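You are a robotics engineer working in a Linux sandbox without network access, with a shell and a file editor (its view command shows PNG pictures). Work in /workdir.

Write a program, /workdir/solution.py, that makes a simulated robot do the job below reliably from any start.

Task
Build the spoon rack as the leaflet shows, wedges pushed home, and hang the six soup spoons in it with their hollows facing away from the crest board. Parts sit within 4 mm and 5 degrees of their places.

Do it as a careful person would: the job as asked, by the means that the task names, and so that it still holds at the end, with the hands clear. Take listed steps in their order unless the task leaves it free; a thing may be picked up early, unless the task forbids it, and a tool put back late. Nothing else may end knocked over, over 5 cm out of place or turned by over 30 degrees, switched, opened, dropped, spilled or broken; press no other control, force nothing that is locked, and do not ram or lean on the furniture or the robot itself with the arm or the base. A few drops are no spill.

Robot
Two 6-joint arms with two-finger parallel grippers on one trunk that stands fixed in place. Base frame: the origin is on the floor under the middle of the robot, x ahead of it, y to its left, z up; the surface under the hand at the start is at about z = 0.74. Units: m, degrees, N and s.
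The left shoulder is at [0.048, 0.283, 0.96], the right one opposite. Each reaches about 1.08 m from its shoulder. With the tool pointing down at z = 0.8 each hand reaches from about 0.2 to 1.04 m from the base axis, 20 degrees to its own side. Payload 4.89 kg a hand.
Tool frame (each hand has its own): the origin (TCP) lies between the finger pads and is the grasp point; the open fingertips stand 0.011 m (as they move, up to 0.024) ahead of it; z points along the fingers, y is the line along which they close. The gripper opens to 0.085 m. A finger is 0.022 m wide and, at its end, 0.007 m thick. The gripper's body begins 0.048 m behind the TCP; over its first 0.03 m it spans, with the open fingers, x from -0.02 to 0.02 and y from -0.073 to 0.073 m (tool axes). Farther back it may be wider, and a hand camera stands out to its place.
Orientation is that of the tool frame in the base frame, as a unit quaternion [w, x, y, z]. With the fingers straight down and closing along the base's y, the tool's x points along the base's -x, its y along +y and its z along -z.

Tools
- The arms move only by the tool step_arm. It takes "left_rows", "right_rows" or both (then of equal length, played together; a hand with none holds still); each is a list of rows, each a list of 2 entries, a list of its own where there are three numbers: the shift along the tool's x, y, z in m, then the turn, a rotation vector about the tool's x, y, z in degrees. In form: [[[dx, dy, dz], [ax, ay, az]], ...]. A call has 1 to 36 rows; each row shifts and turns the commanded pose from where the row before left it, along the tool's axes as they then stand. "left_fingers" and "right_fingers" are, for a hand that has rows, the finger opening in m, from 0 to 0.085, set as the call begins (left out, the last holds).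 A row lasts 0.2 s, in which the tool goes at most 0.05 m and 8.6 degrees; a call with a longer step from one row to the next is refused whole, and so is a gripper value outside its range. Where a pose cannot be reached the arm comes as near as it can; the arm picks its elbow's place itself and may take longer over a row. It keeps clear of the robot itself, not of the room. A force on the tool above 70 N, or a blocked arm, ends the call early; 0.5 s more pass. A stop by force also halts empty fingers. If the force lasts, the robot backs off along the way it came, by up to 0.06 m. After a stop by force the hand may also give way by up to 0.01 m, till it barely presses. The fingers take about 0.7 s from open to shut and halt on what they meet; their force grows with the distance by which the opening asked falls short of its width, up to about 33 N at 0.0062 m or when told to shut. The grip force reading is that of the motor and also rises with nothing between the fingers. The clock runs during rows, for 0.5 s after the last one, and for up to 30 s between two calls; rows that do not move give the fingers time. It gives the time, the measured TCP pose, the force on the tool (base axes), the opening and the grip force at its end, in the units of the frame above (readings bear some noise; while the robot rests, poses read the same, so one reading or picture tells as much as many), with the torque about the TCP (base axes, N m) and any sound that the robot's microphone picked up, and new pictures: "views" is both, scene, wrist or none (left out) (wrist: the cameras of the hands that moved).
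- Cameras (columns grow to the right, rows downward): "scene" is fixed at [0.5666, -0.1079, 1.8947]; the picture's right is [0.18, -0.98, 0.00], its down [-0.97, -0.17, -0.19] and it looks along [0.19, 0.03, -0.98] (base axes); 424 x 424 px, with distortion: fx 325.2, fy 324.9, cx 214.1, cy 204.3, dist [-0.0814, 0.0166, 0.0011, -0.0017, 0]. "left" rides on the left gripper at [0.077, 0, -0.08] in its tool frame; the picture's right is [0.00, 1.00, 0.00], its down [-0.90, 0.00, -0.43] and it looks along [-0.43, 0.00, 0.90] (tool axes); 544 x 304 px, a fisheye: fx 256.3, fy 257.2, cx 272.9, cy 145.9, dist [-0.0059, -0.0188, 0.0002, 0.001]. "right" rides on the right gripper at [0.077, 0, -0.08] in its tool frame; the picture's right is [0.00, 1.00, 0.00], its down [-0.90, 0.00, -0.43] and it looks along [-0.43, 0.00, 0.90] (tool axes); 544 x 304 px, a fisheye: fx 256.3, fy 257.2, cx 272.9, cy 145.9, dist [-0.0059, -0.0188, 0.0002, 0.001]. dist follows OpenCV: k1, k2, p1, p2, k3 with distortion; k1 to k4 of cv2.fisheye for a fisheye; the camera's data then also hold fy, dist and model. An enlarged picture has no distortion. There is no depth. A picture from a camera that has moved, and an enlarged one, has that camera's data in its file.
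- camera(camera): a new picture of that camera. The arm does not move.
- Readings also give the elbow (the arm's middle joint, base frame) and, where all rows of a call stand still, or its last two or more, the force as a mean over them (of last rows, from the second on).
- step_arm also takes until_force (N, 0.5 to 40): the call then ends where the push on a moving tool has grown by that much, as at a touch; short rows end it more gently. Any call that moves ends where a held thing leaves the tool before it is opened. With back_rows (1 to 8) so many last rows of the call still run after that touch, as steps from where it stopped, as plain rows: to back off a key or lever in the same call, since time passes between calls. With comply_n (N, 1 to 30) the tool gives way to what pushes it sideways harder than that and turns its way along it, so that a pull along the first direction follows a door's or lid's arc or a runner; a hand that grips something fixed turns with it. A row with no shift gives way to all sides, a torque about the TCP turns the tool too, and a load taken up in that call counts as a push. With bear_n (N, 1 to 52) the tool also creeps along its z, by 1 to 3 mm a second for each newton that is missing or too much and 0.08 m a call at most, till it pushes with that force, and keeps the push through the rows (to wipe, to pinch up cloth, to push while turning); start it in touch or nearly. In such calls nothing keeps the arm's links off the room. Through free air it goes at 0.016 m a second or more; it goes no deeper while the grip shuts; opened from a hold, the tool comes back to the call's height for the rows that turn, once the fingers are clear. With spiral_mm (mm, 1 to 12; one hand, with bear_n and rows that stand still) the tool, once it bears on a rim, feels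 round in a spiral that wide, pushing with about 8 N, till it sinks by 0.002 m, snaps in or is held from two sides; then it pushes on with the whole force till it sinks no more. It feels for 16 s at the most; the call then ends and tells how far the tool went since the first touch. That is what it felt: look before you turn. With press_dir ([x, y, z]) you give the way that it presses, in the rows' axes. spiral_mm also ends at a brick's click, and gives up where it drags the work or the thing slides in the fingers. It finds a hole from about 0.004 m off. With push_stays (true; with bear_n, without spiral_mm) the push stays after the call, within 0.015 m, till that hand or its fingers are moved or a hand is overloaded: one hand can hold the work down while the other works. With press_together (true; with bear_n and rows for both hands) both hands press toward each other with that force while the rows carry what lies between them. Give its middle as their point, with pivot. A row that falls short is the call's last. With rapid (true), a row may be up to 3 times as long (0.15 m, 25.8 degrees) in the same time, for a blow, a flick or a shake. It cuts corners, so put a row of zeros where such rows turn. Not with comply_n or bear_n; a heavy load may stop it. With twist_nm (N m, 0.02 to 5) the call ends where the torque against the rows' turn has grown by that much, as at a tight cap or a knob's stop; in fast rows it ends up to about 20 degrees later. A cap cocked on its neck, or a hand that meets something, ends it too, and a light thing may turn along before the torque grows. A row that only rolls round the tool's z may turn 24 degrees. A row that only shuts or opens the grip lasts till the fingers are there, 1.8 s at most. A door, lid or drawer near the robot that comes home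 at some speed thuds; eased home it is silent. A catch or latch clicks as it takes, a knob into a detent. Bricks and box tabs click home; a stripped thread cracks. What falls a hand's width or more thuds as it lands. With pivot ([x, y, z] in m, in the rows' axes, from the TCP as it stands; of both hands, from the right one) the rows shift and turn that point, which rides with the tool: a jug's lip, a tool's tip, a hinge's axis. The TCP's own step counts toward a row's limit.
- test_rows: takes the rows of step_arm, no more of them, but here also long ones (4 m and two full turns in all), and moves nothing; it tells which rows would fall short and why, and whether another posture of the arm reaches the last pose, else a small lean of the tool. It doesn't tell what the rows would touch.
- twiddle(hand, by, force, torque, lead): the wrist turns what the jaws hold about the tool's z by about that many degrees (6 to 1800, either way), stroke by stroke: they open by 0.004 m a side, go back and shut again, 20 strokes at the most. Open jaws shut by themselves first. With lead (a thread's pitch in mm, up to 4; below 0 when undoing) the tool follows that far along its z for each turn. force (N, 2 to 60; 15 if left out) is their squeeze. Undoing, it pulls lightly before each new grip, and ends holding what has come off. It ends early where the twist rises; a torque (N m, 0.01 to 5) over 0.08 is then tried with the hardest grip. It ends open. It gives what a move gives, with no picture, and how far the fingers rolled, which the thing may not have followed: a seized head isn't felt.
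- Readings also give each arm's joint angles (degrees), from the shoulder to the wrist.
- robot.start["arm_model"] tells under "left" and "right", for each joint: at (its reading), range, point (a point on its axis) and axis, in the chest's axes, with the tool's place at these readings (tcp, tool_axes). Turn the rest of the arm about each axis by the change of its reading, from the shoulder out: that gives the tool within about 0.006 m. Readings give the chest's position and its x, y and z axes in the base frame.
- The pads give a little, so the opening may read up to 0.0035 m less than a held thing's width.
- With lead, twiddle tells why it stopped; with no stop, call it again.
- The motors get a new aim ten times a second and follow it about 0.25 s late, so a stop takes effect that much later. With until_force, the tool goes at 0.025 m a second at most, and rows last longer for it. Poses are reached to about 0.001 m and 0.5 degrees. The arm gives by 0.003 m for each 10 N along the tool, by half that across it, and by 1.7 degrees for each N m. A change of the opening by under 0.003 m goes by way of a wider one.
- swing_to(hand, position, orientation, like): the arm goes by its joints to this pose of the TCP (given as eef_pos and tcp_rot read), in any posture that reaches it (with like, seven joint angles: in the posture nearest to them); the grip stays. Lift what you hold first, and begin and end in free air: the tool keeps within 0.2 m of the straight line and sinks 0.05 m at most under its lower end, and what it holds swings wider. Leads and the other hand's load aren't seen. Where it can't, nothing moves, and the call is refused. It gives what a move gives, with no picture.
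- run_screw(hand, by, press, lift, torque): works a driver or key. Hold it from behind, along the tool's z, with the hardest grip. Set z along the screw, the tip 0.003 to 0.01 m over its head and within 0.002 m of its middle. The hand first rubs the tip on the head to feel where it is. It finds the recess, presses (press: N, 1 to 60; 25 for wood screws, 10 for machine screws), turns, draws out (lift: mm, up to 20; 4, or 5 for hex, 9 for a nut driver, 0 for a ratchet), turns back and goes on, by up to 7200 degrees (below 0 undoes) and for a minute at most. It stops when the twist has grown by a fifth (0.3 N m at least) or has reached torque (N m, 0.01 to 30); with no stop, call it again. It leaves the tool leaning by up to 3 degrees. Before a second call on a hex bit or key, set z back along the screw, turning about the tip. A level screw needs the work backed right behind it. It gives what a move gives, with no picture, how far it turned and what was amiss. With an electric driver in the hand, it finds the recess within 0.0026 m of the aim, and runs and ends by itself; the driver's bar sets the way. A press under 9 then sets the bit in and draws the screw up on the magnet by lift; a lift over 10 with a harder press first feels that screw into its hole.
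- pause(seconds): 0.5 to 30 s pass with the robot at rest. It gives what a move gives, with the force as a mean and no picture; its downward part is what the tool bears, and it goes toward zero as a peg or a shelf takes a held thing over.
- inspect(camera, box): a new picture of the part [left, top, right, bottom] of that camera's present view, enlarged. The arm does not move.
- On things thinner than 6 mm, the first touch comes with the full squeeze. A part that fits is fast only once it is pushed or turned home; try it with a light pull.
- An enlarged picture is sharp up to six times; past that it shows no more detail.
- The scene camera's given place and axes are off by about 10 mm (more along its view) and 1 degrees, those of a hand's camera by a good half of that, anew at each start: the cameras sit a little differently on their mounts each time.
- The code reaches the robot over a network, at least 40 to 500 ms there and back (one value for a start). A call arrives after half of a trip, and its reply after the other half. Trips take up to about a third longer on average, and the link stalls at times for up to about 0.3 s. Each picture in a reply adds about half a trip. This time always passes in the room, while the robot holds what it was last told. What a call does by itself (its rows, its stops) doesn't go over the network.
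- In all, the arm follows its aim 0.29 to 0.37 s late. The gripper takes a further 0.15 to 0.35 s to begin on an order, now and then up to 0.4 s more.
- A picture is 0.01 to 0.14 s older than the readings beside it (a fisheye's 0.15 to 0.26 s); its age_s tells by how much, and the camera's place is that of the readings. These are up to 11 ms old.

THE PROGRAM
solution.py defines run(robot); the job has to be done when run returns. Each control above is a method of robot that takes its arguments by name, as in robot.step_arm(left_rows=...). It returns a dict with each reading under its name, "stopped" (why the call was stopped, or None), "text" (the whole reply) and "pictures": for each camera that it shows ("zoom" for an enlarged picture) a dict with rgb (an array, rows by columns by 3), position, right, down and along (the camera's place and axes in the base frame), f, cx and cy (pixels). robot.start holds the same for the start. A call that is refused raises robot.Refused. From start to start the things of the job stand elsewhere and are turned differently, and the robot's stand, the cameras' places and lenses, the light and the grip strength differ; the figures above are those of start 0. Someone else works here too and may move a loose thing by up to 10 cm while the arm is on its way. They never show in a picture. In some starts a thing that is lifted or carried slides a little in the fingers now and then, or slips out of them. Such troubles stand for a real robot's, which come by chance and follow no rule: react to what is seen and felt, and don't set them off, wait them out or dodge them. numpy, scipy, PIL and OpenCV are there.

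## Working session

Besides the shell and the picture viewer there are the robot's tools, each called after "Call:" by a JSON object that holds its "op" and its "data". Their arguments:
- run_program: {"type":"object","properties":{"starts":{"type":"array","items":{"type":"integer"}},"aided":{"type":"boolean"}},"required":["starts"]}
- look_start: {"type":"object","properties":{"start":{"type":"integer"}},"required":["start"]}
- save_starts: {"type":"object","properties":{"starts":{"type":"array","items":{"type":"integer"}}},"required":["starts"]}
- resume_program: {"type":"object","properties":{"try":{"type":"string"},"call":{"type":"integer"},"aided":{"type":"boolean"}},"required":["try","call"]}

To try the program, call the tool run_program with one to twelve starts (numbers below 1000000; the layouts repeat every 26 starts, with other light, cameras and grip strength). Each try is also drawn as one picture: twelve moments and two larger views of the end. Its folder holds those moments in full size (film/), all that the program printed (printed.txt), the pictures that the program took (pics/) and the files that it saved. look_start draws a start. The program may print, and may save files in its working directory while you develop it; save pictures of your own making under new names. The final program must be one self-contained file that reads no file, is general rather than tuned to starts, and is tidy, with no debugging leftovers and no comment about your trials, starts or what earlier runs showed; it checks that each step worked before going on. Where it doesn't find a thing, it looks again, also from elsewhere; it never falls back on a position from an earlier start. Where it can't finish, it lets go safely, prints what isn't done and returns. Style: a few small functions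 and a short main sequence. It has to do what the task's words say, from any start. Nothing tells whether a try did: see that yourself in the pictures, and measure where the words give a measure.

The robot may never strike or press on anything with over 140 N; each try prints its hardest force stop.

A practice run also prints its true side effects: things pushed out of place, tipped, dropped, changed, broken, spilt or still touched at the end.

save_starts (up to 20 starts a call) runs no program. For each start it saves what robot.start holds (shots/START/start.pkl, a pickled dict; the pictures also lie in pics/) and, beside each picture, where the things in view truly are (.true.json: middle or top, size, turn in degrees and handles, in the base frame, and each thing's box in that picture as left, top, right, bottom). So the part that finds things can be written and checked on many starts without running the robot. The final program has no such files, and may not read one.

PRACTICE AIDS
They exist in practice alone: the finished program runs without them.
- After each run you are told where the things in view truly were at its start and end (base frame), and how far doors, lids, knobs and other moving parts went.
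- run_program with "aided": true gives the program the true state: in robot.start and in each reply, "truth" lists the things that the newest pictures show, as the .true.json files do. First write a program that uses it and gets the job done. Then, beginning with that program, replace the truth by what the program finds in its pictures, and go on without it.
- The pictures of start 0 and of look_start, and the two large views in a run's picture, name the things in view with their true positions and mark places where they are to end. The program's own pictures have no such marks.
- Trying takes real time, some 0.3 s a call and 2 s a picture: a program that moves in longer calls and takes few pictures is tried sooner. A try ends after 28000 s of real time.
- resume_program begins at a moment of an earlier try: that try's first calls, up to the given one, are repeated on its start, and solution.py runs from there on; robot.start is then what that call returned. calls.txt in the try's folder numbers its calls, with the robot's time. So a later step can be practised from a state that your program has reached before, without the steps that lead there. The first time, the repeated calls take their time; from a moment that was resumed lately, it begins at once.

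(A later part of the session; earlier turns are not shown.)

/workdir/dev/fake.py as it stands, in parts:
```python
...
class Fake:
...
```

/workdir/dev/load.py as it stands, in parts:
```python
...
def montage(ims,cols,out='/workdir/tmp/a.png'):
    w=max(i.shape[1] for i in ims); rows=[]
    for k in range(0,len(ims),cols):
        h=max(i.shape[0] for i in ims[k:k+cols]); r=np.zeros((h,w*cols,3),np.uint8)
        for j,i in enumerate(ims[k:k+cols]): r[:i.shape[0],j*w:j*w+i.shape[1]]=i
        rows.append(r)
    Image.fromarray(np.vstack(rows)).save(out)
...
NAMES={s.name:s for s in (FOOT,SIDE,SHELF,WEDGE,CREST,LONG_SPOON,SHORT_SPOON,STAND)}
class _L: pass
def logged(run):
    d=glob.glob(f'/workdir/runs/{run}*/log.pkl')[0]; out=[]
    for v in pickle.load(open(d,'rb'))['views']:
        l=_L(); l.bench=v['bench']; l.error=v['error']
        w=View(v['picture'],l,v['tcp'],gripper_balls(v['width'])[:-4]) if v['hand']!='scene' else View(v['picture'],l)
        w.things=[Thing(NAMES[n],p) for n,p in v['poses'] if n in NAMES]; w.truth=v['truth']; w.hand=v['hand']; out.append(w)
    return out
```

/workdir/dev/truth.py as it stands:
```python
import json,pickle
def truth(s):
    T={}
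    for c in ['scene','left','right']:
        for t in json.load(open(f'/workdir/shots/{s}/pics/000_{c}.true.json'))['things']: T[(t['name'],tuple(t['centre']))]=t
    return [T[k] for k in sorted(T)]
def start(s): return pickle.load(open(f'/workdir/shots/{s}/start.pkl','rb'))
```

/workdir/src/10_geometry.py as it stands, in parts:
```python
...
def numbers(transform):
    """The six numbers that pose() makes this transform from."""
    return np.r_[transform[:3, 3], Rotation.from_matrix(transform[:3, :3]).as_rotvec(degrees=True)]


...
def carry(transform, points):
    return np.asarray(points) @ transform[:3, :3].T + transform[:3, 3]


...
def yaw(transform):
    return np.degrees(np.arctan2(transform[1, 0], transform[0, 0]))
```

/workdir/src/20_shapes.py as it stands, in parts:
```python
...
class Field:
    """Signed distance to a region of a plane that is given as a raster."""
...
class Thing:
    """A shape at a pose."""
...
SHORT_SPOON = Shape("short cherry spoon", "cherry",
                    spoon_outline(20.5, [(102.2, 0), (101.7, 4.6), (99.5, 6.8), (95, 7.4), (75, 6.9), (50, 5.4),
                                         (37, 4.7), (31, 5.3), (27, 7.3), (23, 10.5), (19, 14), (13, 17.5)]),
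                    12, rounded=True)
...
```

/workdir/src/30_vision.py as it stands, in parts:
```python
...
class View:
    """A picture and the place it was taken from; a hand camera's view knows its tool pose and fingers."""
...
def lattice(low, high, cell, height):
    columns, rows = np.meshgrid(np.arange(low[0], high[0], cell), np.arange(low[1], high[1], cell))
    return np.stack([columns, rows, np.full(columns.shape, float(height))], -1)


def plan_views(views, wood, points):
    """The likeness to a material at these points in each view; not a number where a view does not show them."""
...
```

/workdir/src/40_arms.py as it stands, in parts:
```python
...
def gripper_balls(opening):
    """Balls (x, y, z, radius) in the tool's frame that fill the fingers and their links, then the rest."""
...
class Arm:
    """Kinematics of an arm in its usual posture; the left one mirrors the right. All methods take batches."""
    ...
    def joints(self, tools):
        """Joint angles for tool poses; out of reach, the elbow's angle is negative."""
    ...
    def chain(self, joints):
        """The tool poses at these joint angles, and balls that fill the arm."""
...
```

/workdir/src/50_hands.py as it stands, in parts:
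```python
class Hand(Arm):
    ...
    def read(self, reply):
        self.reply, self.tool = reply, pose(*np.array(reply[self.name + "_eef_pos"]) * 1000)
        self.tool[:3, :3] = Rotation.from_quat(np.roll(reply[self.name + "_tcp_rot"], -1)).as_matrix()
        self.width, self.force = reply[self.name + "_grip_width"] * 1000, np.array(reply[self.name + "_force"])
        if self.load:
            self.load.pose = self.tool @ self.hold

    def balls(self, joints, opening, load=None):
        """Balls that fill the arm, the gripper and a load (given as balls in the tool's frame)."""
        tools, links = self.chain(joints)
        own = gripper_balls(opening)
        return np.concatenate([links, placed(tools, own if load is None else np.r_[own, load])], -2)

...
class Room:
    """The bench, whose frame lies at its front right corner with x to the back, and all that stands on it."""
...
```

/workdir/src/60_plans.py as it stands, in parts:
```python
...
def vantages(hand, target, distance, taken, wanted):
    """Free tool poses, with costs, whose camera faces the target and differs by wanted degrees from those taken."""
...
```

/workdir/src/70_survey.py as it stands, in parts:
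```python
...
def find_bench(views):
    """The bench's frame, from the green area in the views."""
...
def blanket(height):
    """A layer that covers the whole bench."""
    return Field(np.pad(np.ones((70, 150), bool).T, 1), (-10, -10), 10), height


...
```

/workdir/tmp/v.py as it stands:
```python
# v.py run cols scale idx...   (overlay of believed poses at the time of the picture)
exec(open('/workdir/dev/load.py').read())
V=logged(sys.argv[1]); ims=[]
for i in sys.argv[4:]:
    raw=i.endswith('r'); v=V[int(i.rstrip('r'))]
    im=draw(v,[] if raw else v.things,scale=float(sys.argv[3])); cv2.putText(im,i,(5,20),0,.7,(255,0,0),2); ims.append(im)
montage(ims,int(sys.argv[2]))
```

Call:
{"op": "run_program", "data": {"starts": [0,1,2,3,5,6,7,8,13,15,16,22], "aided": true}}

```text
start 0: the program ran to its end; ended at 170 s after 70 calls; force stops 0; side effects: none; picture: runs/014_start0/film.png
truly, at the start (base frame, m): rack foot middle [0.9, 0.027, 0.751], turned 84.0 degrees; rack side middle [0.892, 0.226, 0.852], turned -95.0 degrees; rack side middle [0.9, 0.305, 0.852], turned -95.0 degrees; rack shelf middle [0.69, 0.043, 0.759], turned -96.0 degrees; wedge middle [0.78, 0.232, 0.746], turned -34.0 degrees; wedge middle [0.687, 0.412, 0.746], turned 174.0 degrees; rack shelf middle [0.755, -0.026, 0.76], turned -92.0 degrees; wedge middle [0.715, 0.268, 0.746], turned 50.0 degrees; wedge middle [0.78, 0.316, 0.746], turned 70.0 degrees; crest board middle [0.906, 0.385, 0.791], turned -5.0 degrees; short cherry soup spoon middle [0.908, -0.23, 0.76], turned 0.0 degrees; short cherry soup spoon middle [0.953, -0.329, 0.76], turned -80.0 degrees; short cherry soup spoon middle [0.922, -0.501, 0.746], turned 159.0 degrees; long ash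 soup spoon middle [0.739, -0.223, 0.76], turned -3.0 degrees; long ash soup spoon middle [0.735, -0.301, 0.76], turned -3.0 degrees; long ash soup spoon middle [0.731, -0.445, 0.75], turned 64.0 degrees
truly, at the end (base frame, m): rack foot middle [0.9, 0.027, 0.751], turned 84.0 degrees; rack side middle [0.892, 0.226, 0.852], turned -95.0 degrees; rack side middle [0.9, 0.305, 0.852], turned -95.0 degrees; rack shelf middle [0.69, 0.043, 0.759], turned -96.0 degrees; wedge middle [0.78, 0.232, 0.746], turned -34.0 degrees; wedge middle [0.687, 0.412, 0.746], turned 174.0 degrees; rack shelf middle [0.755, -0.026, 0.76], turned -92.0 degrees; wedge middle [0.715, 0.268, 0.746], turned 50.0 degrees; wedge middle [0.78, 0.316, 0.746], turned 70.0 degrees; crest board middle [0.906, 0.385, 0.791], turned -5.0 degrees; short cherry soup spoon middle [0.908, -0.23, 0.76], turned 0.0 degrees; short cherry soup spoon middle [0.953, -0.329, 0.76], turned -80.0 degrees; short cherry soup spoon middle [0.922, -0.501, 0.746], turned 159.0 degrees; long ash soup spoon middle [0.739, -0.223, 0.76], turned -3.0 degrees; long ash soup spoon middle [0.735, -0.301, 0.76], turned -3.0 degrees; long ash soup spoon middle [0.731, -0.445, 0.75], turned 64.0 degrees

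start 1: the program ran to its end; ended at 220 s after 78 calls; force stops 0; side effects: none; picture: runs/014_start1/film.png
truly, at the start (base frame, m): rack foot middle [0.622, 0.591, 0.751], turned -33.0 degrees; rack side middle [0.416, 0.767, 0.852], turned -39.0 degrees; rack side middle [0.353, 0.817, 0.852], turned -39.0 degrees; rack shelf middle [0.456, 0.44, 0.76], turned -44.0 degrees; wedge middle [0.349, 0.588, 0.746], turned -111.0 degrees; wedge middle [0.677, 0.856, 0.746], turned 167.0 degrees; rack shelf middle [0.508, 0.495, 0.76], turned -44.0 degrees; wedge middle [0.545, 0.933, 0.746], turned 140.0 degrees; wedge middle [0.159, 0.813, 0.746], turned 68.0 degrees; crest board middle [0.29, 0.865, 0.791], turned 51.0 degrees; short cherry soup spoon middle [0.779, 0.479, 0.76], turned 45.0 degrees; short cherry soup spoon middle [0.834, 0.424, 0.76], turned 45.0 degrees; short cherry soup spoon middle [0.92, 0.305, 0.75], turned 119.0 degrees; long ash soup spoon middle [0.666, 0.342, 0.76], turned 48.0 degrees; long ash soup spoon middle [0.724, 0.29, 0.76], turned 48.0 degrees; long ash soup spoon middle [0.839, 0.231, 0.755], turned -65.0 degrees
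truly, at the end (base frame, m): rack foot middle [0.622, 0.591, 0.751], turned -33.0 degrees; rack side middle [0.416, 0.767, 0.852], turned -39.0 degrees; rack side middle [0.353, 0.817, 0.852], turned -39.0 degrees; rack shelf middle [0.456, 0.44, 0.76], turned -44.0 degrees; wedge middle [0.349, 0.588, 0.746], turned -111.0 degrees; wedge middle [0.677, 0.856, 0.746], turned 167.0 degrees; rack shelf middle [0.508, 0.495, 0.76], turned -44.0 degrees; wedge middle [0.545, 0.933, 0.746], turned 140.0 degrees; wedge middle [0.159, 0.813, 0.746], turned 68.0 degrees; crest board middle [0.29, 0.865, 0.791], turned 51.0 degrees; short cherry soup spoon middle [0.779, 0.479, 0.76], turned 45.0 degrees; short cherry soup spoon middle [0.834, 0.424, 0.76], turned 45.0 degrees; short cherry soup spoon middle [0.92, 0.305, 0.75], turned 119.0 degrees; long ash soup spoon middle [0.666, 0.342, 0.76], turned 48.0 degrees; long ash soup spoon middle [0.724, 0.29, 0.76], turned 48.0 degrees; long ash soup spoon middle [0.839, 0.231, 0.755], turned -65.0 degrees

start 2: the program ran to its end; ended at 213 s after 80 calls; force stops 0; side effects: none; picture: runs/014_start2/film.png
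truly, at the start (base frame, m): rack foot middle [1.012, -0.03, 0.751], turned -178.0 degrees; rack side middle [0.895, 0.104, 0.852], turned -85.0 degrees; rack side middle [0.888, 0.184, 0.852], turned -85.0 degrees; rack shelf middle [0.681, -0.157, 0.76], turned -90.0 degrees; wedge middle [0.884, -0.176, 0.746], turned 32.0 degrees; wedge middle [0.735, 0.167, 0.746], turned 77.0 degrees; rack shelf middle [0.756, -0.157, 0.76], turned -90.0 degrees; wedge middle [0.852, 0.347, 0.746], turned 117.0 degrees; wedge middle [0.722, 0.1, 0.746], turned -18.0 degrees; crest board middle [0.879, 0.264, 0.791], turned 5.0 degrees; short cherry soup spoon middle [0.933, -0.414, 0.76], turned 180.0 degrees; short cherry soup spoon middle [0.919, -0.61, 0.746], turned -17.0 degrees; short cherry soup spoon middle [0.901, -0.51, 0.76], turned -6.0 degrees; long ash soup spoon middle [0.887, -0.205, 0.746], turned -139.0 degrees; long ash soup spoon middle [0.74, -0.436, 0.76], turned 3.0 degrees; long ash soup spoon middle [0.725, -0.574, 0.751], turned 90.0 degrees
truly, at the end (base frame, m): rack foot middle [1.012, -0.03, 0.751], turned -178.0 degrees; rack side middle [0.895, 0.104, 0.852], turned -85.0 degrees; rack side middle [0.888, 0.184, 0.852], turned -85.0 degrees; rack shelf middle [0.681, -0.157, 0.76], turned -90.0 degrees; wedge middle [0.884, -0.176, 0.746], turned 32.0 degrees; wedge middle [0.735, 0.167, 0.746], turned 77.0 degrees; rack shelf middle [0.756, -0.157, 0.76], turned -90.0 degrees; wedge middle [0.852, 0.347, 0.746], turned 117.0 degrees; wedge middle [0.722, 0.1, 0.746], turned -18.0 degrees; crest board middle [0.879, 0.264, 0.791], turned 5.0 degrees; short cherry soup spoon middle [0.933, -0.414, 0.76], turned 180.0 degrees; short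 cherry soup spoon middle [0.919, -0.61, 0.746], turned -17.0 degrees; short cherry soup spoon middle [0.901, -0.51, 0.76], turned -6.0 degrees; long ash soup spoon middle [0.887, -0.205, 0.746], turned -139.0 degrees; long ash soup spoon middle [0.74, -0.436, 0.76], turned 3.0 degrees; long ash soup spoon middle [0.725, -0.574, 0.751], turned 90.0 degrees

start 3: the program ran to its end; ended at 236 s after 85 calls; force stops 0; side effects: none; picture: runs/014_start3/film.png
truly, at the start (base frame, m): rack foot middle [0.844, -0.026, 0.751], turned -89.0 degrees; rack side middle [0.813, 0.168, 0.852], turned -105.0 degrees; rack side middle [0.833, 0.246, 0.852], turned -105.0 degrees; rack shelf middle [0.627, -0.044, 0.76], turned 97.0 degrees; wedge middle [0.709, 0.423, 0.746], turned 4.0 degrees; wedge middle [1.065, 0.081, 0.746], turned 69.0 degrees; rack shelf middle [0.714, -0.051, 0.76], turned -94.0 degrees; wedge middle [0.618, 0.263, 0.746], turned -69.0 degrees; wedge middle [0.715, 0.156, 0.746], turned -82.0 degrees; crest board middle [0.851, 0.324, 0.791], turned -15.0 degrees; short cherry soup spoon middle [0.902, -0.198, 0.746], turned 9.0 degrees; short cherry soup spoon middle [0.959, -0.311, 0.746], turned -81.0 degrees; short cherry soup spoon middle [0.729, -0.325, 0.755], turned -9.0 degrees; long ash soup spoon middle [0.676, -0.232, 0.759], turned 0.0 degrees; long ash soup spoon middle [0.818, -0.506, 0.746], turned -164.0 degrees; long ash soup spoon middle [0.708, -0.418, 0.76], turned 0.0 degrees
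truly, at the end (base frame, m): rack foot middle [0.844, -0.026, 0.751], turned -89.0 degrees; rack side middle [0.813, 0.168, 0.852], turned -105.0 degrees; rack side middle [0.833, 0.246, 0.852], turned -105.0 degrees; rack shelf middle [0.627, -0.044, 0.76], turned 97.0 degrees; wedge middle [0.709, 0.423, 0.746], turned 4.0 degrees; wedge middle [1.065, 0.081, 0.746], turned 69.0 degrees; rack shelf middle [0.714, -0.051, 0.76], turned -94.0 degrees; wedge middle [0.618, 0.263, 0.746], turned -69.0 degrees; wedge middle [0.715, 0.156, 0.746], turned -82.0 degrees; crest board middle [0.851, 0.324, 0.791], turned -15.0 degrees; short cherry soup spoon middle [0.902, -0.198, 0.746], turned 9.0 degrees; short cherry soup spoon middle [0.959, -0.311, 0.746], turned -81.0 degrees; short cherry soup spoon middle [0.729, -0.325, 0.755], turned -9.0 degrees; long ash soup spoon middle [0.676, -0.232, 0.759], turned 0.0 degrees; long ash soup spoon middle [0.818, -0.506, 0.746], turned -164.0 degrees; long ash soup spoon middle [0.708, -0.418, 0.76], turned 0.0 degrees

start 5: the program ran to its end; ended at 208 s after 84 calls; force stops 0; side effects: none; picture: runs/014_start5/film.png
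truly, at the start (base frame, m): rack foot middle [0.866, -0.054, 0.751], turned 89.0 degrees; rack side middle [0.906, 0.123, 0.852], turned -91.0 degrees; rack side middle [0.907, 0.203, 0.852], turned -91.0 degrees; rack shelf middle [0.649, 0.002, 0.76], turned 99.0 degrees; wedge middle [0.697, 0.313, 0.746], turned -93.0 degrees; wedge middle [0.847, 0.463, 0.746], turned -180.0 degrees; rack shelf middle [0.741, -0.042, 0.76], turned -92.0 degrees; wedge middle [0.754, 0.168, 0.746], turned 46.0 degrees; wedge middle [0.697, 0.395, 0.746], turned 144.0 degrees; crest board middle [0.906, 0.283, 0.791], turned -1.0 degrees; short cherry soup spoon middle [0.858, -0.282, 0.758], turned -120.0 degrees; short cherry soup spoon middle [0.967, -0.407, 0.746], turned 87.0 degrees; short cherry soup spoon middle [0.841, -0.482, 0.758], turned 87.0 degrees; long ash soup spoon middle [0.694, -0.254, 0.76], turned 4.0 degrees; long ash soup spoon middle [0.699, -0.332, 0.76], turned 4.0 degrees; long ash soup spoon middle [0.675, -0.479, 0.75], turned 80.0 degrees
truly, at the end (base frame, m): rack foot middle [0.866, -0.054, 0.751], turned 89.0 degrees; rack side middle [0.906, 0.123, 0.852], turned -91.0 degrees; rack side middle [0.907, 0.203, 0.852], turned -91.0 degrees; rack shelf middle [0.649, 0.002, 0.76], turned 99.0 degrees; wedge middle [0.697, 0.313, 0.746], turned -93.0 degrees; wedge middle [0.847, 0.463, 0.746], turned -180.0 degrees; rack shelf middle [0.741, -0.042, 0.76], turned -92.0 degrees; wedge middle [0.754, 0.168, 0.746], turned 46.0 degrees; wedge middle [0.697, 0.395, 0.746], turned 144.0 degrees; crest board middle [0.906, 0.283, 0.791], turned -1.0 degrees; short cherry soup spoon middle [0.858, -0.282, 0.758], turned -120.0 degrees; short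 cherry soup spoon middle [0.967, -0.407, 0.746], turned 87.0 degrees; short cherry soup spoon middle [0.841, -0.482, 0.758], turned 87.0 degrees; long ash soup spoon middle [0.694, -0.254, 0.76], turned 4.0 degrees; long ash soup spoon middle [0.699, -0.332, 0.76], turned 4.0 degrees; long ash soup spoon middle [0.675, -0.479, 0.75], turned 80.0 degrees

start 6: the program ran to its end; ended at 187 s after 80 calls; force stops 0; side effects: none; picture: runs/014_start6/film.png
truly, at the start (base frame, m): rack foot middle [0.895, -0.024, 0.751], turned -86.0 degrees; rack side middle [0.889, 0.17, 0.852], turned -105.0 degrees; rack side middle [0.909, 0.247, 0.852], turned -105.0 degrees; rack shelf middle [0.676, -0.044, 0.76], turned -89.0 degrees; wedge middle [0.698, 0.28, 0.746], turned -42.0 degrees; wedge middle [0.782, 0.181, 0.746], turned 88.0 degrees; rack shelf middle [0.751, -0.042, 0.76], turned -89.0 degrees; wedge middle [0.78, 0.446, 0.746], turned -158.0 degrees; wedge middle [0.746, 0.357, 0.746], turned 152.0 degrees; crest board middle [0.927, 0.325, 0.791], turned -15.0 degrees; short cherry soup spoon middle [0.872, -0.318, 0.746], turned -90.0 degrees; short cherry soup spoon middle [0.913, -0.198, 0.746], turned 177.0 degrees; short cherry soup spoon middle [0.963, -0.456, 0.76], turned -4.0 degrees; long ash soup spoon middle [0.72, -0.251, 0.759], turned -21.0 degrees; long ash soup spoon middle [0.673, -0.417, 0.746], turned 95.0 degrees; long ash soup spoon middle [0.808, -0.485, 0.756], turned 70.0 degrees
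truly, at the end (base frame, m): rack foot middle [0.895, -0.024, 0.751], turned -86.0 degrees; rack side middle [0.889, 0.17, 0.852], turned -105.0 degrees; rack side middle [0.909, 0.247, 0.852], turned -105.0 degrees; rack shelf middle [0.676, -0.044, 0.76], turned -89.0 degrees; wedge middle [0.698, 0.28, 0.746], turned -42.0 degrees; wedge middle [0.782, 0.181, 0.746], turned 88.0 degrees; rack shelf middle [0.751, -0.042, 0.76], turned -89.0 degrees; wedge middle [0.78, 0.446, 0.746], turned -158.0 degrees; wedge middle [0.746, 0.357, 0.746], turned 152.0 degrees; crest board middle [0.927, 0.325, 0.791], turned -15.0 degrees; short cherry soup spoon middle [0.872, -0.318, 0.746], turned -90.0 degrees; short cherry soup spoon middle [0.913, -0.198, 0.746], turned 177.0 degrees; short cherry soup spoon middle [0.963, -0.456, 0.76], turned -4.0 degrees; long ash soup spoon middle [0.72, -0.251, 0.759], turned -21.0 degrees; long ash soup spoon middle [0.673, -0.417, 0.746], turned 95.0 degrees; long ash soup spoon middle [0.808, -0.485, 0.756], turned 70.0 degrees

start 7: the program ran to its end; ended at 176 s after 70 calls; force stops 0; side effects: none; picture: runs/014_start7/film.png
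truly, at the start (base frame, m): rack foot middle [0.945, -0.023, 0.751], turned -87.0 degrees; rack side middle [0.887, 0.18, 0.852], turned -90.0 degrees; rack side middle [0.887, 0.26, 0.852], turned -90.0 degrees; rack shelf middle [0.689, -0.052, 0.76], turned -94.0 degrees; wedge middle [0.82, 0.05, 0.746], turned -95.0 degrees; wedge middle [1.066, 0.082, 0.746], turned 54.0 degrees; rack shelf middle [0.764, -0.058, 0.76], turned -94.0 degrees; wedge middle [0.773, 0.228, 0.746], turned -76.0 degrees; wedge middle [0.927, 0.412, 0.746], turned -24.0 degrees; crest board middle [0.885, 0.34, 0.791], turned 0.0 degrees; short cherry soup spoon middle [0.926, -0.242, 0.76], turned 1.0 degrees; short cherry soup spoon middle [0.797, -0.52, 0.746], turned 153.0 degrees; short cherry soup spoon middle [0.937, -0.346, 0.76], turned 9.0 degrees; long ash soup spoon middle [0.742, -0.26, 0.76], turned 0.0 degrees; long ash soup spoon middle [0.743, -0.338, 0.76], turned 0.0 degrees; long ash soup spoon middle [0.743, -0.416, 0.76], turned 0.0 degrees
truly, at the end (base frame, m): rack foot middle [0.945, -0.023, 0.751], turned -87.0 degrees; rack side middle [0.887, 0.18, 0.852], turned -90.0 degrees; rack side middle [0.887, 0.26, 0.852], turned -90.0 degrees; rack shelf middle [0.689, -0.052, 0.76], turned -94.0 degrees; wedge middle [0.82, 0.05, 0.746], turned -95.0 degrees; wedge middle [1.066, 0.082, 0.746], turned 54.0 degrees; rack shelf middle [0.764, -0.058, 0.76], turned -94.0 degrees; wedge middle [0.773, 0.228, 0.746], turned -76.0 degrees; wedge middle [0.927, 0.412, 0.746], turned -24.0 degrees; crest board middle [0.885, 0.34, 0.791], turned 0.0 degrees; short cherry soup spoon middle [0.926, -0.242, 0.76], turned 1.0 degrees; short cherry soup spoon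 middle [0.797, -0.52, 0.746], turned 153.0 degrees; short cherry soup spoon middle [0.937, -0.346, 0.76], turned 9.0 degrees; long ash soup spoon middle [0.742, -0.26, 0.76], turned 0.0 degrees; long ash soup spoon middle [0.743, -0.338, 0.76], turned 0.0 degrees; long ash soup spoon middle [0.743, -0.416, 0.76], turned 0.0 degrees

start 8: the program ran to its end; ended at 231 s after 81 calls; force stops 0; side effects: none; picture: runs/014_start8/film.png
truly, at the start (base frame, m): rack foot middle [0.855, -0.03, 0.751], turned -90.0 degrees; rack side middle [0.874, 0.152, 0.852], turned -81.0 degrees; rack side middle [0.861, 0.231, 0.852], turned -81.0 degrees; rack shelf middle [0.655, -0.047, 0.76], turned -88.0 degrees; wedge middle [0.667, 0.115, 0.746], turned 15.0 degrees; wedge middle [0.776, 0.432, 0.746], turned 6.0 degrees; rack shelf middle [0.722, -0.006, 0.76], turned 96.0 degrees; wedge middle [0.892, 0.435, 0.746], turned 97.0 degrees; wedge middle [0.632, 0.188, 0.746], turned 35.0 degrees; crest board middle [0.847, 0.309, 0.791], turned 9.0 degrees; short cherry soup spoon middle [0.889, -0.225, 0.761], turned -142.0 degrees; short cherry soup spoon middle [0.834, -0.505, 0.746], turned 32.0 degrees; short cherry soup spoon middle [0.882, -0.399, 0.76], turned 0.0 degrees; long ash soup spoon middle [0.684, -0.238, 0.76], turned 1.0 degrees; long ash soup spoon middle [0.685, -0.316, 0.76], turned 1.0 degrees; long ash soup spoon middle [0.662, -0.417, 0.758], turned 165.0 degrees
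truly, at the end (base frame, m): rack foot middle [0.855, -0.03, 0.751], turned -90.0 degrees; rack side middle [0.874, 0.152, 0.852], turned -81.0 degrees; rack side middle [0.861, 0.231, 0.852], turned -81.0 degrees; rack shelf middle [0.655, -0.047, 0.76], turned -88.0 degrees; wedge middle [0.667, 0.115, 0.746], turned 15.0 degrees; wedge middle [0.776, 0.432, 0.746], turned 6.0 degrees; rack shelf middle [0.722, -0.006, 0.76], turned 96.0 degrees; wedge middle [0.892, 0.435, 0.746], turned 97.0 degrees; wedge middle [0.632, 0.188, 0.746], turned 35.0 degrees; crest board middle [0.847, 0.309, 0.791], turned 9.0 degrees; short cherry soup spoon middle [0.889, -0.225, 0.761], turned -142.0 degrees; short cherry soup spoon middle [0.834, -0.505, 0.746], turned 32.0 degrees; short cherry soup spoon middle [0.882, -0.399, 0.76], turned 0.0 degrees; long ash soup spoon middle [0.684, -0.238, 0.76], turned 1.0 degrees; long ash soup spoon middle [0.685, -0.316, 0.76], turned 1.0 degrees; long ash soup spoon middle [0.662, -0.417, 0.758], turned 165.0 degrees

start 13: the program ran to its end; ended at 145 s after 66 calls; force stops 0; side effects: none; picture: runs/014_start13/film.png
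truly, at the start (base frame, m): rack foot middle [0.664, -0.565, 0.751], turned -134.0 degrees; rack side middle [0.799, -0.372, 0.852], turned -132.0 degrees; rack side middle [0.852, -0.312, 0.852], turned -132.0 degrees; rack shelf middle [0.535, -0.381, 0.76], turned 48.0 degrees; wedge middle [0.778, -0.467, 0.746], turned -46.0 degrees; wedge middle [0.947, -0.58, 0.746], turned -21.0 degrees; rack shelf middle [0.54, -0.473, 0.76], turned -136.0 degrees; wedge middle [0.974, -0.184, 0.746], turned 98.0 degrees; wedge middle [0.697, -0.329, 0.746], turned -134.0 degrees; crest board middle [0.904, -0.251, 0.791], turned -42.0 degrees; short cherry soup spoon middle [0.538, -0.749, 0.75], turned 41.0 degrees; short cherry soup spoon middle [0.423, -0.824, 0.76], turned -49.0 degrees; short cherry soup spoon middle [0.328, -0.876, 0.755], turned 39.0 degrees; long ash soup spoon middle [0.407, -0.605, 0.76], turned -43.0 degrees; long ash soup spoon middle [0.354, -0.662, 0.76], turned -43.0 degrees; long ash soup spoon middle [0.272, -0.732, 0.758], turned 156.0 degrees
truly, at the end (base frame, m): rack foot middle [0.664, -0.565, 0.751], turned -134.0 degrees; rack side middle [0.799, -0.372, 0.852], turned -132.0 degrees; rack side middle [0.852, -0.312, 0.852], turned -132.0 degrees; rack shelf middle [0.535, -0.381, 0.76], turned 48.0 degrees; wedge middle [0.778, -0.467, 0.746], turned -46.0 degrees; wedge middle [0.947, -0.58, 0.746], turned -21.0 degrees; rack shelf middle [0.54, -0.473, 0.76], turned -136.0 degrees; wedge middle [0.974, -0.184, 0.746], turned 98.0 degrees; wedge middle [0.697, -0.329, 0.746], turned -134.0 degrees; crest board middle [0.904, -0.251, 0.791], turned -42.0 degrees; short cherry soup spoon middle [0.538, -0.749, 0.75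], turned 41.0 degrees; short cherry soup spoon middle [0.423, -0.824, 0.76], turned -49.0 degrees; short cherry soup spoon middle [0.328, -0.876, 0.755], turned 39.0 degrees; long ash soup spoon middle [0.407, -0.605, 0.76], turned -43.0 degrees; long ash soup spoon middle [0.354, -0.662, 0.76], turned -43.0 degrees; long ash soup spoon middle [0.272, -0.732, 0.758], turned 156.0 degrees

start 15: the program ran to its end; ended at 198 s after 76 calls; force stops 0; side effects: none; picture: runs/014_start15/film.png
truly, at the start (base frame, m): rack foot middle [0.9, 0.036, 0.751], turned -172.0 degrees; rack side middle [0.852, 0.2, 0.852], turned -91.0 degrees; rack side middle [0.854, 0.28, 0.852], turned -91.0 degrees; rack shelf middle [0.67, 0.138, 0.758], turned 88.0 degrees; wedge middle [0.667, 0.138, 0.746], turned 180.0 degrees; wedge middle [0.741, 0.28, 0.746], turned 126.0 degrees; rack shelf middle [0.72, -0.066, 0.76], turned -93.0 degrees; wedge middle [0.952, 0.416, 0.746], turned 104.0 degrees; wedge middle [0.657, 0.453, 0.746], turned -179.0 degrees; crest board middle [0.854, 0.36, 0.791], turned -1.0 degrees; short cherry soup spoon middle [0.848, -0.144, 0.746], turned 72.0 degrees; short cherry soup spoon middle [0.879, -0.299, 0.755], turned 127.0 degrees; short cherry soup spoon middle [0.915, -0.509, 0.746], turned 24.0 degrees; long ash soup spoon middle [0.69, -0.263, 0.76], turned 5.0 degrees; long ash soup spoon middle [0.697, -0.341, 0.76], turned 5.0 degrees; long ash soup spoon middle [0.772, -0.466, 0.746], turned -116.0 degrees
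truly, at the end (base frame, m): rack foot middle [0.9, 0.036, 0.751], turned -172.0 degrees; rack side middle [0.852, 0.2, 0.852], turned -91.0 degrees; rack side middle [0.854, 0.28, 0.852], turned -91.0 degrees; rack shelf middle [0.67, 0.138, 0.758], turned 88.0 degrees; wedge middle [0.667, 0.138, 0.746], turned 180.0 degrees; wedge middle [0.741, 0.28, 0.746], turned 126.0 degrees; rack shelf middle [0.72, -0.066, 0.76], turned -93.0 degrees; wedge middle [0.952, 0.416, 0.746], turned 104.0 degrees; wedge middle [0.657, 0.453, 0.746], turned -179.0 degrees; crest board middle [0.854, 0.36, 0.791], turned -1.0 degrees; short cherry soup spoon middle [0.848, -0.144, 0.746], turned 72.0 degrees; short cherry soup spoon middle [0.879, -0.299, 0.755], turned 127.0 degrees; short cherry soup spoon middle [0.915, -0.509, 0.746], turned 24.0 degrees; long ash soup spoon middle [0.69, -0.263, 0.76], turned 5.0 degrees; long ash soup spoon middle [0.697, -0.341, 0.76], turned 5.0 degrees; long ash soup spoon middle [0.772, -0.466, 0.746], turned -116.0 degrees

start 16: the program ran to its end; ended at 162 s after 66 calls; force stops 1, the hardest at 70 N; side effects: none; picture: runs/014_start16/film.png
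truly, at the start (base frame, m): rack foot middle [0.596, 0.615, 0.751], turned -34.0 degrees; rack side middle [0.452, 0.763, 0.852], turned -50.0 degrees; rack side middle [0.401, 0.825, 0.852], turned -50.0 degrees; rack shelf middle [0.453, 0.432, 0.76], turned -51.0 degrees; wedge middle [0.291, 0.971, 0.746], turned 101.0 degrees; wedge middle [0.293, 0.613, 0.746], turned -51.0 degrees; rack shelf middle [0.511, 0.486, 0.76], turned -47.0 degrees; wedge middle [0.319, 0.714, 0.746], turned 44.0 degrees; wedge middle [0.124, 0.866, 0.746], turned 21.0 degrees; crest board middle [0.348, 0.885, 0.791], turned 40.0 degrees; short cherry soup spoon middle [0.813, 0.45, 0.76], turned 46.0 degrees; short cherry soup spoon middle [0.87, 0.396, 0.76], turned 46.0 degrees; short cherry soup spoon middle [0.919, 0.309, 0.76], turned -9.0 degrees; long ash soup spoon middle [0.66, 0.358, 0.76], turned 46.0 degrees; long ash soup spoon middle [0.716, 0.303, 0.76], turned 46.0 degrees; long ash soup spoon middle [0.828, 0.162, 0.746], turned -123.0 degrees
truly, at the end (base frame, m): rack foot middle [0.596, 0.615, 0.751], turned -34.0 degrees; rack side middle [0.452, 0.763, 0.852], turned -50.0 degrees; rack side middle [0.401, 0.825, 0.852], turned -50.0 degrees; rack shelf middle [0.453, 0.432, 0.76], turned -51.0 degrees; wedge middle [0.291, 0.971, 0.746], turned 101.0 degrees; wedge middle [0.293, 0.613, 0.746], turned -51.0 degrees; rack shelf middle [0.511, 0.486, 0.76], turned -47.0 degrees; wedge middle [0.319, 0.714, 0.746], turned 44.0 degrees; wedge middle [0.124, 0.866, 0.746], turned 21.0 degrees; crest board middle [0.348, 0.885, 0.791], turned 40.0 degrees; short cherry soup spoon middle [0.813, 0.45, 0.76], turned 46.0 degrees; short cherry soup spoon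 middle [0.87, 0.396, 0.76], turned 46.0 degrees; short cherry soup spoon middle [0.919, 0.309, 0.76], turned -9.0 degrees; long ash soup spoon middle [0.66, 0.358, 0.76], turned 46.0 degrees; long ash soup spoon middle [0.716, 0.303, 0.76], turned 46.0 degrees; long ash soup spoon middle [0.828, 0.162, 0.746], turned -123.0 degrees

start 22: the program ran to its end; ended at 221 s after 80 calls; force stops 0; side effects: none; picture: runs/014_start22/film.png
truly, at the start (base frame, m): rack foot middle [0.943, -0.005, 0.751], turned -3.0 degrees; rack side middle [0.862, 0.146, 0.852], turned -121.0 degrees; rack side middle [0.903, 0.215, 0.852], turned -121.0 degrees; rack shelf middle [0.644, -0.074, 0.76], turned -90.0 degrees; wedge middle [0.723, 0.196, 0.746], turned 91.0 degrees; wedge middle [0.63, 0.116, 0.746], turned 5.0 degrees; rack shelf middle [0.736, 0.015, 0.759], turned -85.0 degrees; wedge middle [0.605, 0.057, 0.746], turned 72.0 degrees; wedge middle [0.764, 0.381, 0.746], turned -28.0 degrees; crest board middle [0.942, 0.285, 0.791], turned -31.0 degrees; short cherry soup spoon middle [0.889, -0.312, 0.76], turned 0.0 degrees; short cherry soup spoon middle [0.888, -0.186, 0.746], turned -10.0 degrees; short cherry soup spoon middle [0.899, -0.418, 0.76], turned -27.0 degrees; long ash soup spoon middle [0.699, -0.294, 0.757], turned 4.0 degrees; long ash soup spoon middle [0.717, -0.412, 0.76], turned -4.0 degrees; long ash soup spoon middle [0.716, -0.549, 0.751], turned 121.0 degrees
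truly, at the end (base frame, m): rack foot middle [0.943, -0.005, 0.751], turned -3.0 degrees; rack side middle [0.862, 0.146, 0.852], turned -121.0 degrees; rack side middle [0.903, 0.215, 0.852], turned -121.0 degrees; rack shelf middle [0.644, -0.074, 0.76], turned -90.0 degrees; wedge middle [0.723, 0.196, 0.746], turned 91.0 degrees; wedge middle [0.63, 0.116, 0.746], turned 5.0 degrees; rack shelf middle [0.736, 0.015, 0.759], turned -85.0 degrees; wedge middle [0.605, 0.057, 0.746], turned 72.0 degrees; wedge middle [0.764, 0.381, 0.746], turned -28.0 degrees; crest board middle [0.942, 0.285, 0.791], turned -31.0 degrees; short cherry soup spoon middle [0.889, -0.312, 0.76], turned 0.0 degrees; short cherry soup spoon middle [0.888, -0.186, 0.746], turned -10.0 degrees; short cherry soup spoon middle [0.899, -0.418, 0.76], turned -27.0 degrees; long ash soup spoon middle [0.699, -0.294, 0.757], turned 4.0 degrees; long ash soup spoon middle [0.717, -0.412, 0.76], turned -4.0 degrees; long ash soup spoon middle [0.716, -0.549, 0.751], turned 121.0 degrees
```

```bash
cd /workdir; grep -n -B3 -A3 -i "trouble\|force" runs/014_start16/log.txt | cut -c1-230 | head -30; grep -h "calibrate\|TROUBLE" runs/014_start*/log.txt | cut -c1-200
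```

```text
36-  l t136 n7   at [662.7 423.6 881.3] err [-1.09 -0.54  0.29] 0.37 F [ 0.2  0.8 -0.1] w85.3 g0  
37-close long ash spoon [660. 358. 760.] [26, 27]
38-  l t141 n18   at [865.1 337.6 859.1] err [-0.34  0.05  0.49] 0.17 F [0.1 0.3 0.6] w85.3 g0  
39:  l t148 n22   at [908.7 268.1 915.6] err [-0.2   4.42 -0.29] 7.63 F [-5.4  1.9  0.7] w85.3 g0 stopped in row 22 (left hand): the force on the tool passed its limit at 70 N (the readings are from after the 
40:TROUBLE the left arm was stopped: stopped in row 22 (left hand): the force on the tool passed its limit at 70 N (the readings are from after the stop); the commanded pose is now the measured one
41-close short cherry spoon [919. 309. 760.] [28]
42-  l t150 n6   at [724.  298.9 881.6] err [  3.24   3.84 -16.04] 6.17 F [-0.3  0.8 -0.3] w85.3 g0  
43-  l t154 n9   at [644.5 301.9 866.7] err [  1.3    2.67 -10.42] 3.01 F [-0.1  0.9  0.6] w85.3 g0  
calibrate left [9, 10, 11, 12, 13] 0.2666475590552011 [ 0.1  -3.25  5.63 -0.29 -0.31 -0.35 -0.08] [900.45  27.39 751.  ] 84.24121522149882
calibrate right [14, 15, 16, 17, 18] 0.1326652826447386 [ 6.6   3.17 -3.64 -0.07 -0.63  0.39 -0.31] [900.11  27.51 751.  ] 84.29262073417868
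calibrate left [9, 10, 11, 12, 13] 0.19006080896641658 [ 1.81  3.98 -3.9   0.54 -0.58  0.02  0.1 ] [621.74 591.1  751.  ] -32.912135959004075
calibrate right [14, 15, 16, 17, 18] 0.17821582416912266 [ 2.55  4.1  -9.5   0.26 -0.51 -0.06 -0.18] [621.83 590.96 751.  ] -32.637515124599965
calibrate right [9, 10, 11, 12, 13] 0.1526064363887653 [-1.62 -0.43 -7.36  0.43  0.49 -0.81 -0.17] [ 663.88 -565.2   751.  ] -134.03942204029474
calibrate left [9, 10, 11, 12, 13] 0.20420667009226404 [-1.39 -3.97 -8.42 -0.41 -0.41  0.35  0.15] [900.05  36.27 751.  ] -172.5034257495395
calibrate right [14, 15, 16, 17, 18] 0.09717117531929614 [ 3.92 -5.49  2.3   0.46  0.37  0.51 -0.11] [900.3   35.78 751.  ] -171.8040467114583
calibrate left [9, 10, 11, 12, 13] 0.17685110540228022 [ 0.53 -4.97  9.94  0.4   0.5   0.71  0.63] [596.13 614.69 751.  ] -34.03472261373296
TROUBLE the left arm was stopped: stopped in row 22 (left hand): the force on the tool passed its limit at 70 N (the readings are from after the stop); the commanded pose is now the measured one
calibrate left [9, 10, 11, 12, 13] 0.13906458103686314 [-0.02  0.03  0.04  0.01 -0.06  0.38  0.2 ] [1011.18  -29.98  751.  ] -178.23816480474193
calibrate right [14, 15, 16, 17, 18] 0.31751811699299703 [ -0.81  -3.54 -18.58  -0.52   0.22   0.51   1.  ] [1010.62  -29.47  751.  ] -179.27313814476102
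calibrate left [9, 10, 11, 12, 13] 0.12903688361572313 [ 2.28  2.73  6.75  0.09  0.23 -0.3  -0.25] [942.57  -5.15 751.  ] -2.6252072528460553
calibrate right [14, 15, 16, 17, 18] 0.17693678148995667 [-4.22 -2.76  3.32  0.13  0.    0.97  0.05] [942.36  -4.96 751.  ] -2.982125379429783
calibrate left [9, 10, 11, 12, 13] 0.16126976347512884 [ 2.69 -4.9   0.78 -0.55  0.25 -0.16 -0.33] [844.07 -25.77 751.  ] -88.69060193600038
calibrate right [14, 15, 16, 17, 18] 0.10457060159483245 [ 6.58 -1.58 -4.65  0.2   0.35  0.12 -0.38] [843.85 -25.86 751.  ] -88.74491595963717
calibrate left [9, 10, 11, 12, 13] 0.1911753469340588 [-2.33  3.09 -6.06 -0.44  0.17  0.98 -0.36] [866.32 -53.35 751.  ] 88.65262103454404
calibrate right [14, 15, 16, 17, 18] 0.1481107960443745 [-4.13 -2.56 -1.5  -0.12 -0.11  0.26  0.04] [865.99 -53.44 751.  ] 88.71843508553634
calibrate left [9, 10, 11, 12, 13] 0.1867393270062999 [ 0.51  4.23  3.69  0.46  0.06  0.27 -0.26] [895.23 -24.07 751.  ] -85.88712719088298
calibrate right [14, 15, 16, 17, 18] 0.12454366747835584 [ 1.7   0.57 -2.98 -0.91  0.11  0.16 -0.32] [895.01 -24.17 751.  ] -85.6655109565223
calibrate left [9, 10, 11, 12, 13] 0.13632395033770958 [ 6.29 -0.8  -5.77 -0.87  0.03 -0.25 -0.38] [944.89 -22.66 751.  ] -86.412117387635
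calibrate right [14, 15, 16, 17, 18] 0.1487332318271683 [-2.54  3.1  -2.32 -0.22  0.29  0.23 -1.37] [945.24 -22.74 751.  ] -86.43137007146076
calibrate left [9, 10, 11, 12, 13] 0.19743847086735822 [-1.48  1.88 -1.09  0.21  0.37  0.48 -1.09] [855.22 -29.93 751.  ] -89.99768681745358
calibrate right [14, 15, 16, 17, 18] 0.17513799425929877 [ 0.89  8.78  5.38  0.05 -0.24  0.22 -0.08] [855.13 -29.96 751.  ] -90.30740146383903
```

```bash
cd /workdir && cat > tmp/c1.py <<'P'
exec(open('/workdir/dev/load.py').read())
import json
D=pickle.load(open('runs/014_start16/log.pkl','rb')); b=D['bench']; print(b[:3,3],yaw(b))
V=logged('014_start16')
for i in (28,29): print(i,numbers(V[i].tool), Arm('left').joints(V[i].tool))
P
python tmp/c1.py; sed -n '/^[0-9]* /p' runs/014_start16/calls.txt | sed -n 52,58p | cut -c1-300; ls runs/014_start16 runs/014_start16/film; python tmp/v.py 014_start16 3 1 28r 29r 2r
```

```text
[810.97   3.23 740.  ] 44.5
28 [865.1  337.7  859.2  146.22 -80.32  58.2 ] [-11.51  43.63  89.55 162.49  63.67 117.93]
29 [724.1  298.8  881.7  172.81 -35.92  19.98] [ -3.15  27.81  99.79 139.51  84.42 153.94]
52 132.2 s step_arm
53 133.2 s step_arm
54 135.7 s step_arm
55 136.7 s step_arm
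56 141.4 s step_arm
57 142.3 s step_arm
58 147.7 s step_arm
runs/014_start16:
calls.txt
film
film.png
log.pkl
log.txt
pics
printed.txt
solution.py

runs/014_start16/film:
00_0s.png
01_13s.png
02_28s.png
03_44s.png
04_55s.png
05_66s.png
06_85s.png
07_99s.png
08_110s.png
09_129s.png
10_148s.png
11_162s.png
```

View /workdir/tmp/a.png

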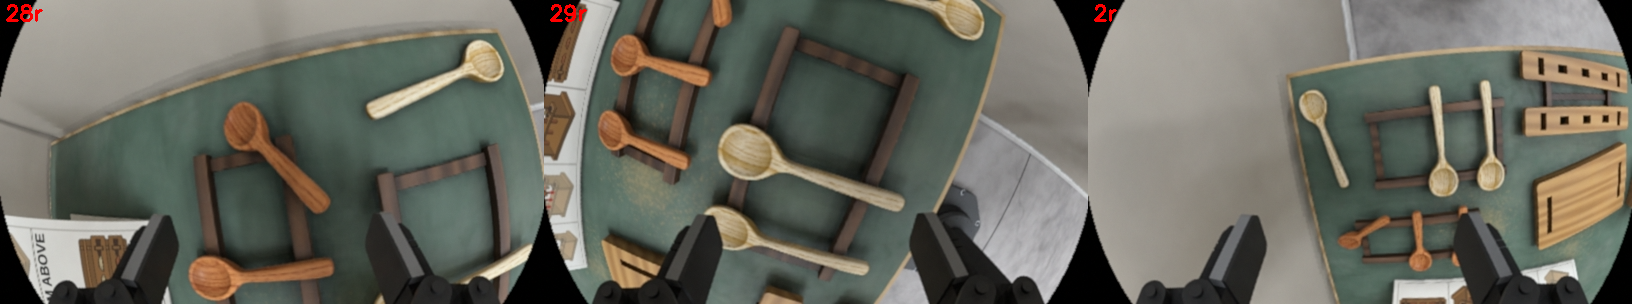

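```bash
cd /workdir && python tmp/mo.py tmp/a.png 2 1.3 runs/014_start16/film/10_148s.png runs/014_start16/film/09_129s.png; cat tmp/mo.py | head -5; cat > tmp/c1.py <<'P'
exec(open('/workdir/dev/load.py').read())
exec(open('/workdir/dev/fake.py').read())
D=pickle.load(open('runs/014_start16/log.pkl','rb'))
V=logged('014_start16'); r=Fake(16); room=Room(r); room.bench=D['bench']; room.things=V[28].things
back = np.zeros((150, 70), bool); back[:74, 37:] = True
room.layers=[blanket(40),(Field(back, (0, 0), 10), 265)]
L,R=room.hands; R.rest=R.chain(np.array([45,-12,105,95,90,0.]))[0]
L.aim=V[28].tool
o=sorted(vantages(L,np.array([919,309,760.]),150+SHORT_SPOON.radius,[V[28]],45),key=lambda o:o[0])
for c,h,t in o[:2]:
    q=L.joints(t); print(numbers(t),q); b=L.balls(q,85); loc=carry(inv(room.bench),b[:,:3]); i=np.argsort(loc[:,1]-b[:,3])[:3]; print(i,len(b),loc[i],b[i,3])
P
python tmp/c1.py
```

```text
import sys
from PIL import Image
# mo.py out cols scale files...
out=sys.argv[1];cols=int(sys.argv[2]);sc=float(sys.argv[3]);fs=sys.argv[4:]
ims=[Image.open(f).convert('RGB') for f in fs]
[ 918.61  262.42  866.01 -154.96   31.23   -4.72] [  7.44  60.54  42.4  108.06 111.55 163.67]
[63 12 64] 65 [[256.26  18.87 216.33]
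 [176.08  70.45 350.2 ]
 [242.11  39.8  228.8 ]] [25. 56. 16.]
[ 892.28  239.13  848.39 -129.91   59.27   -6.76] [ 12.54  56.73  60.27 131.68 124.83 138.87]
[63 12 64] 65 [[164.3   18.01 173.03]
 [ 79.98  78.33 300.55]
 [156.72  40.86 187.66]] [25. 56. 16.]
```

View /workdir/tmp/a.png

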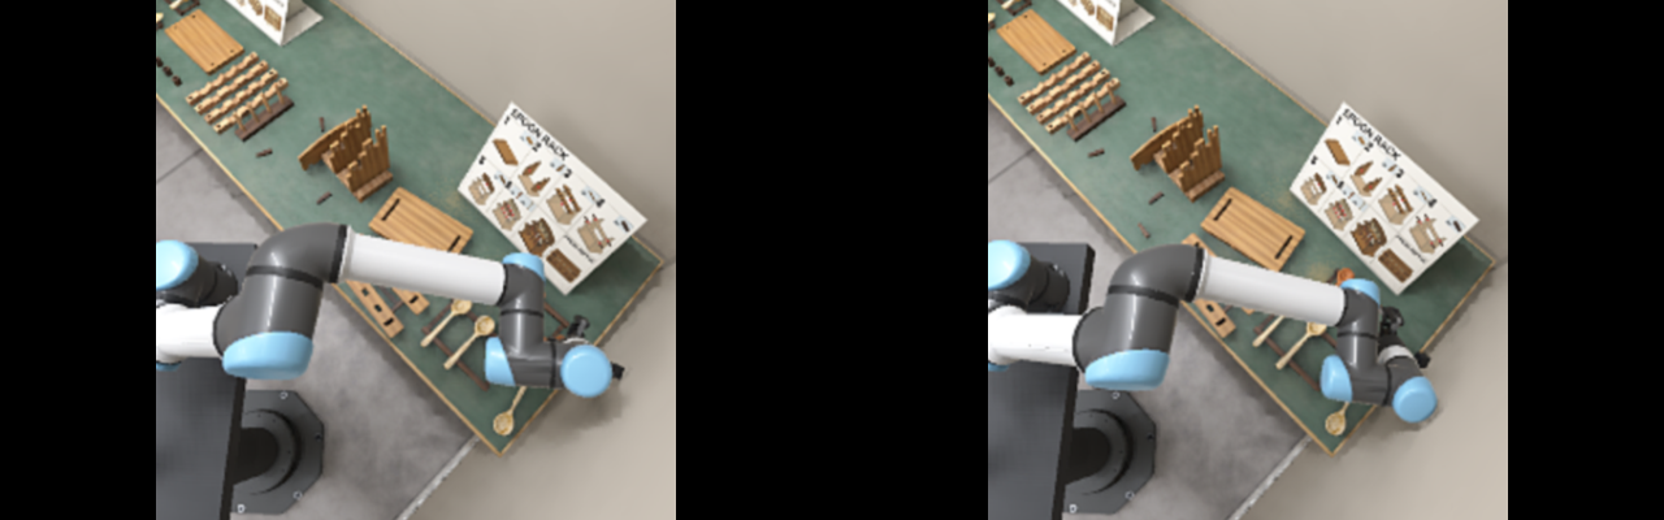

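```bash
cd /workdir && cat >> dev/load.py <<'P'
def survey_log(run, calibrated=True):
    D=pickle.load(open(glob.glob(f'/workdir/runs/{run}/log.pkl')[0],'rb')); lenses={}; V=[]
    for v in D['views']:
        if v['hand'] not in lenses:
            l=lenses[v['hand']]=_L(); l.bench=v['bench']; l.true=[w['error'] for w in D['views'] if w['hand']==v['hand']][-1]
            l.error=l.true.copy() if calibrated else np.zeros(7)
        w=View(v['picture'],lenses[v['hand']],v['tcp'],gripper_balls(v['width'])[:-4]); w.hand=v['hand']; w.truth=v['truth']; w.index=len(V)
        w.things=[Thing(NAMES[n],p) for n,p in v['poses'] if n in NAMES]; V.append(w)
    room=Room.__new__(Room); room.things=[]; room.layers=[]; room.hands=[]; room.bench=D['bench']
    return room,V
S12=[0,1,2,3,5,6,7,8,13,15,16,22]
P
cat > tmp/c2.py <<'P'
exec(open('/workdir/dev/load.py').read())
ims=[]
for s in S12:
    room,V=survey_log(f'014_start{s}')
    b=find_bench(V[2:9]); room2,V2=survey_log(f'014_start{s}',False); b2=find_bench(V2[2:9])
    print(s,'cal vs first',numbers(inv(room.bench)@b)[[0,1,5]],'uncal vs cal',numbers(inv(b)@b2)[[0,1,5]], b[:2,3])
    room.bench=b
    if s in (16,0,3,15,22,2):
        points = carry(room.bench, lattice((-60, -100), (760, 1400), 2.5, 0))
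        L=plan_views(V[2:9],'bench',points)
        im=(np.nan_to_num(L).max(0)*255).astype(np.uint8); im=np.dstack([im]*3); im[40]=(255,0,0); im[:,24]=(255,0,0); ims.append(im)
montage(ims,6)
P
python tmp/c2.py
```

```text
0 cal vs first [ 6. -6.  0.] uncal vs cal [-6.  0.  0.] [ 640. -576.]
1 cal vs first [ 4.24 -4.24  0.  ] uncal vs cal [-5.13  8.03 -0.5 ] [784.  48.]
2 cal vs first [-18.94   4.94  -1.  ] uncal vs cal [6.4  2.33 0.5 ] [ 621.06 -667.06]
3 cal vs first [12. 18.  0.] uncal vs cal [  0. -12.   0.] [ 586. -564.]
5 cal vs first [12. -6.  0.] uncal vs cal [-6.  0.  0.] [ 592. -564.]
6 cal vs first [ 6. 18.  0.] uncal vs cal [ 0. -6.  0.] [ 640. -570.]
7 cal vs first [24. -6.  0.] uncal vs cal [0. 0. 0.] [ 640. -570.]
8 cal vs first [14.46  3.43  0.5 ] uncal vs cal [-6. -6.  0.] [ 592. -570.]
13 cal vs first [-5.88 19.29 -1.  ] uncal vs cal [-10.93   1.5   -0.5 ] [  88. -750.]
15 cal vs first [6. 6. 0.] uncal vs cal [ 3.03 -7.07  1.  ] [ 592. -570.]
16 cal vs first [16.35 55.12  0.5 ] uncal vs cal [ -2.89 -30.     0.5 ] [784.  54.]
22 cal vs first [14.88 15.8   0.5 ] uncal vs cal [-3.75 -0.35  0.5 ] [ 592. -618.]
```

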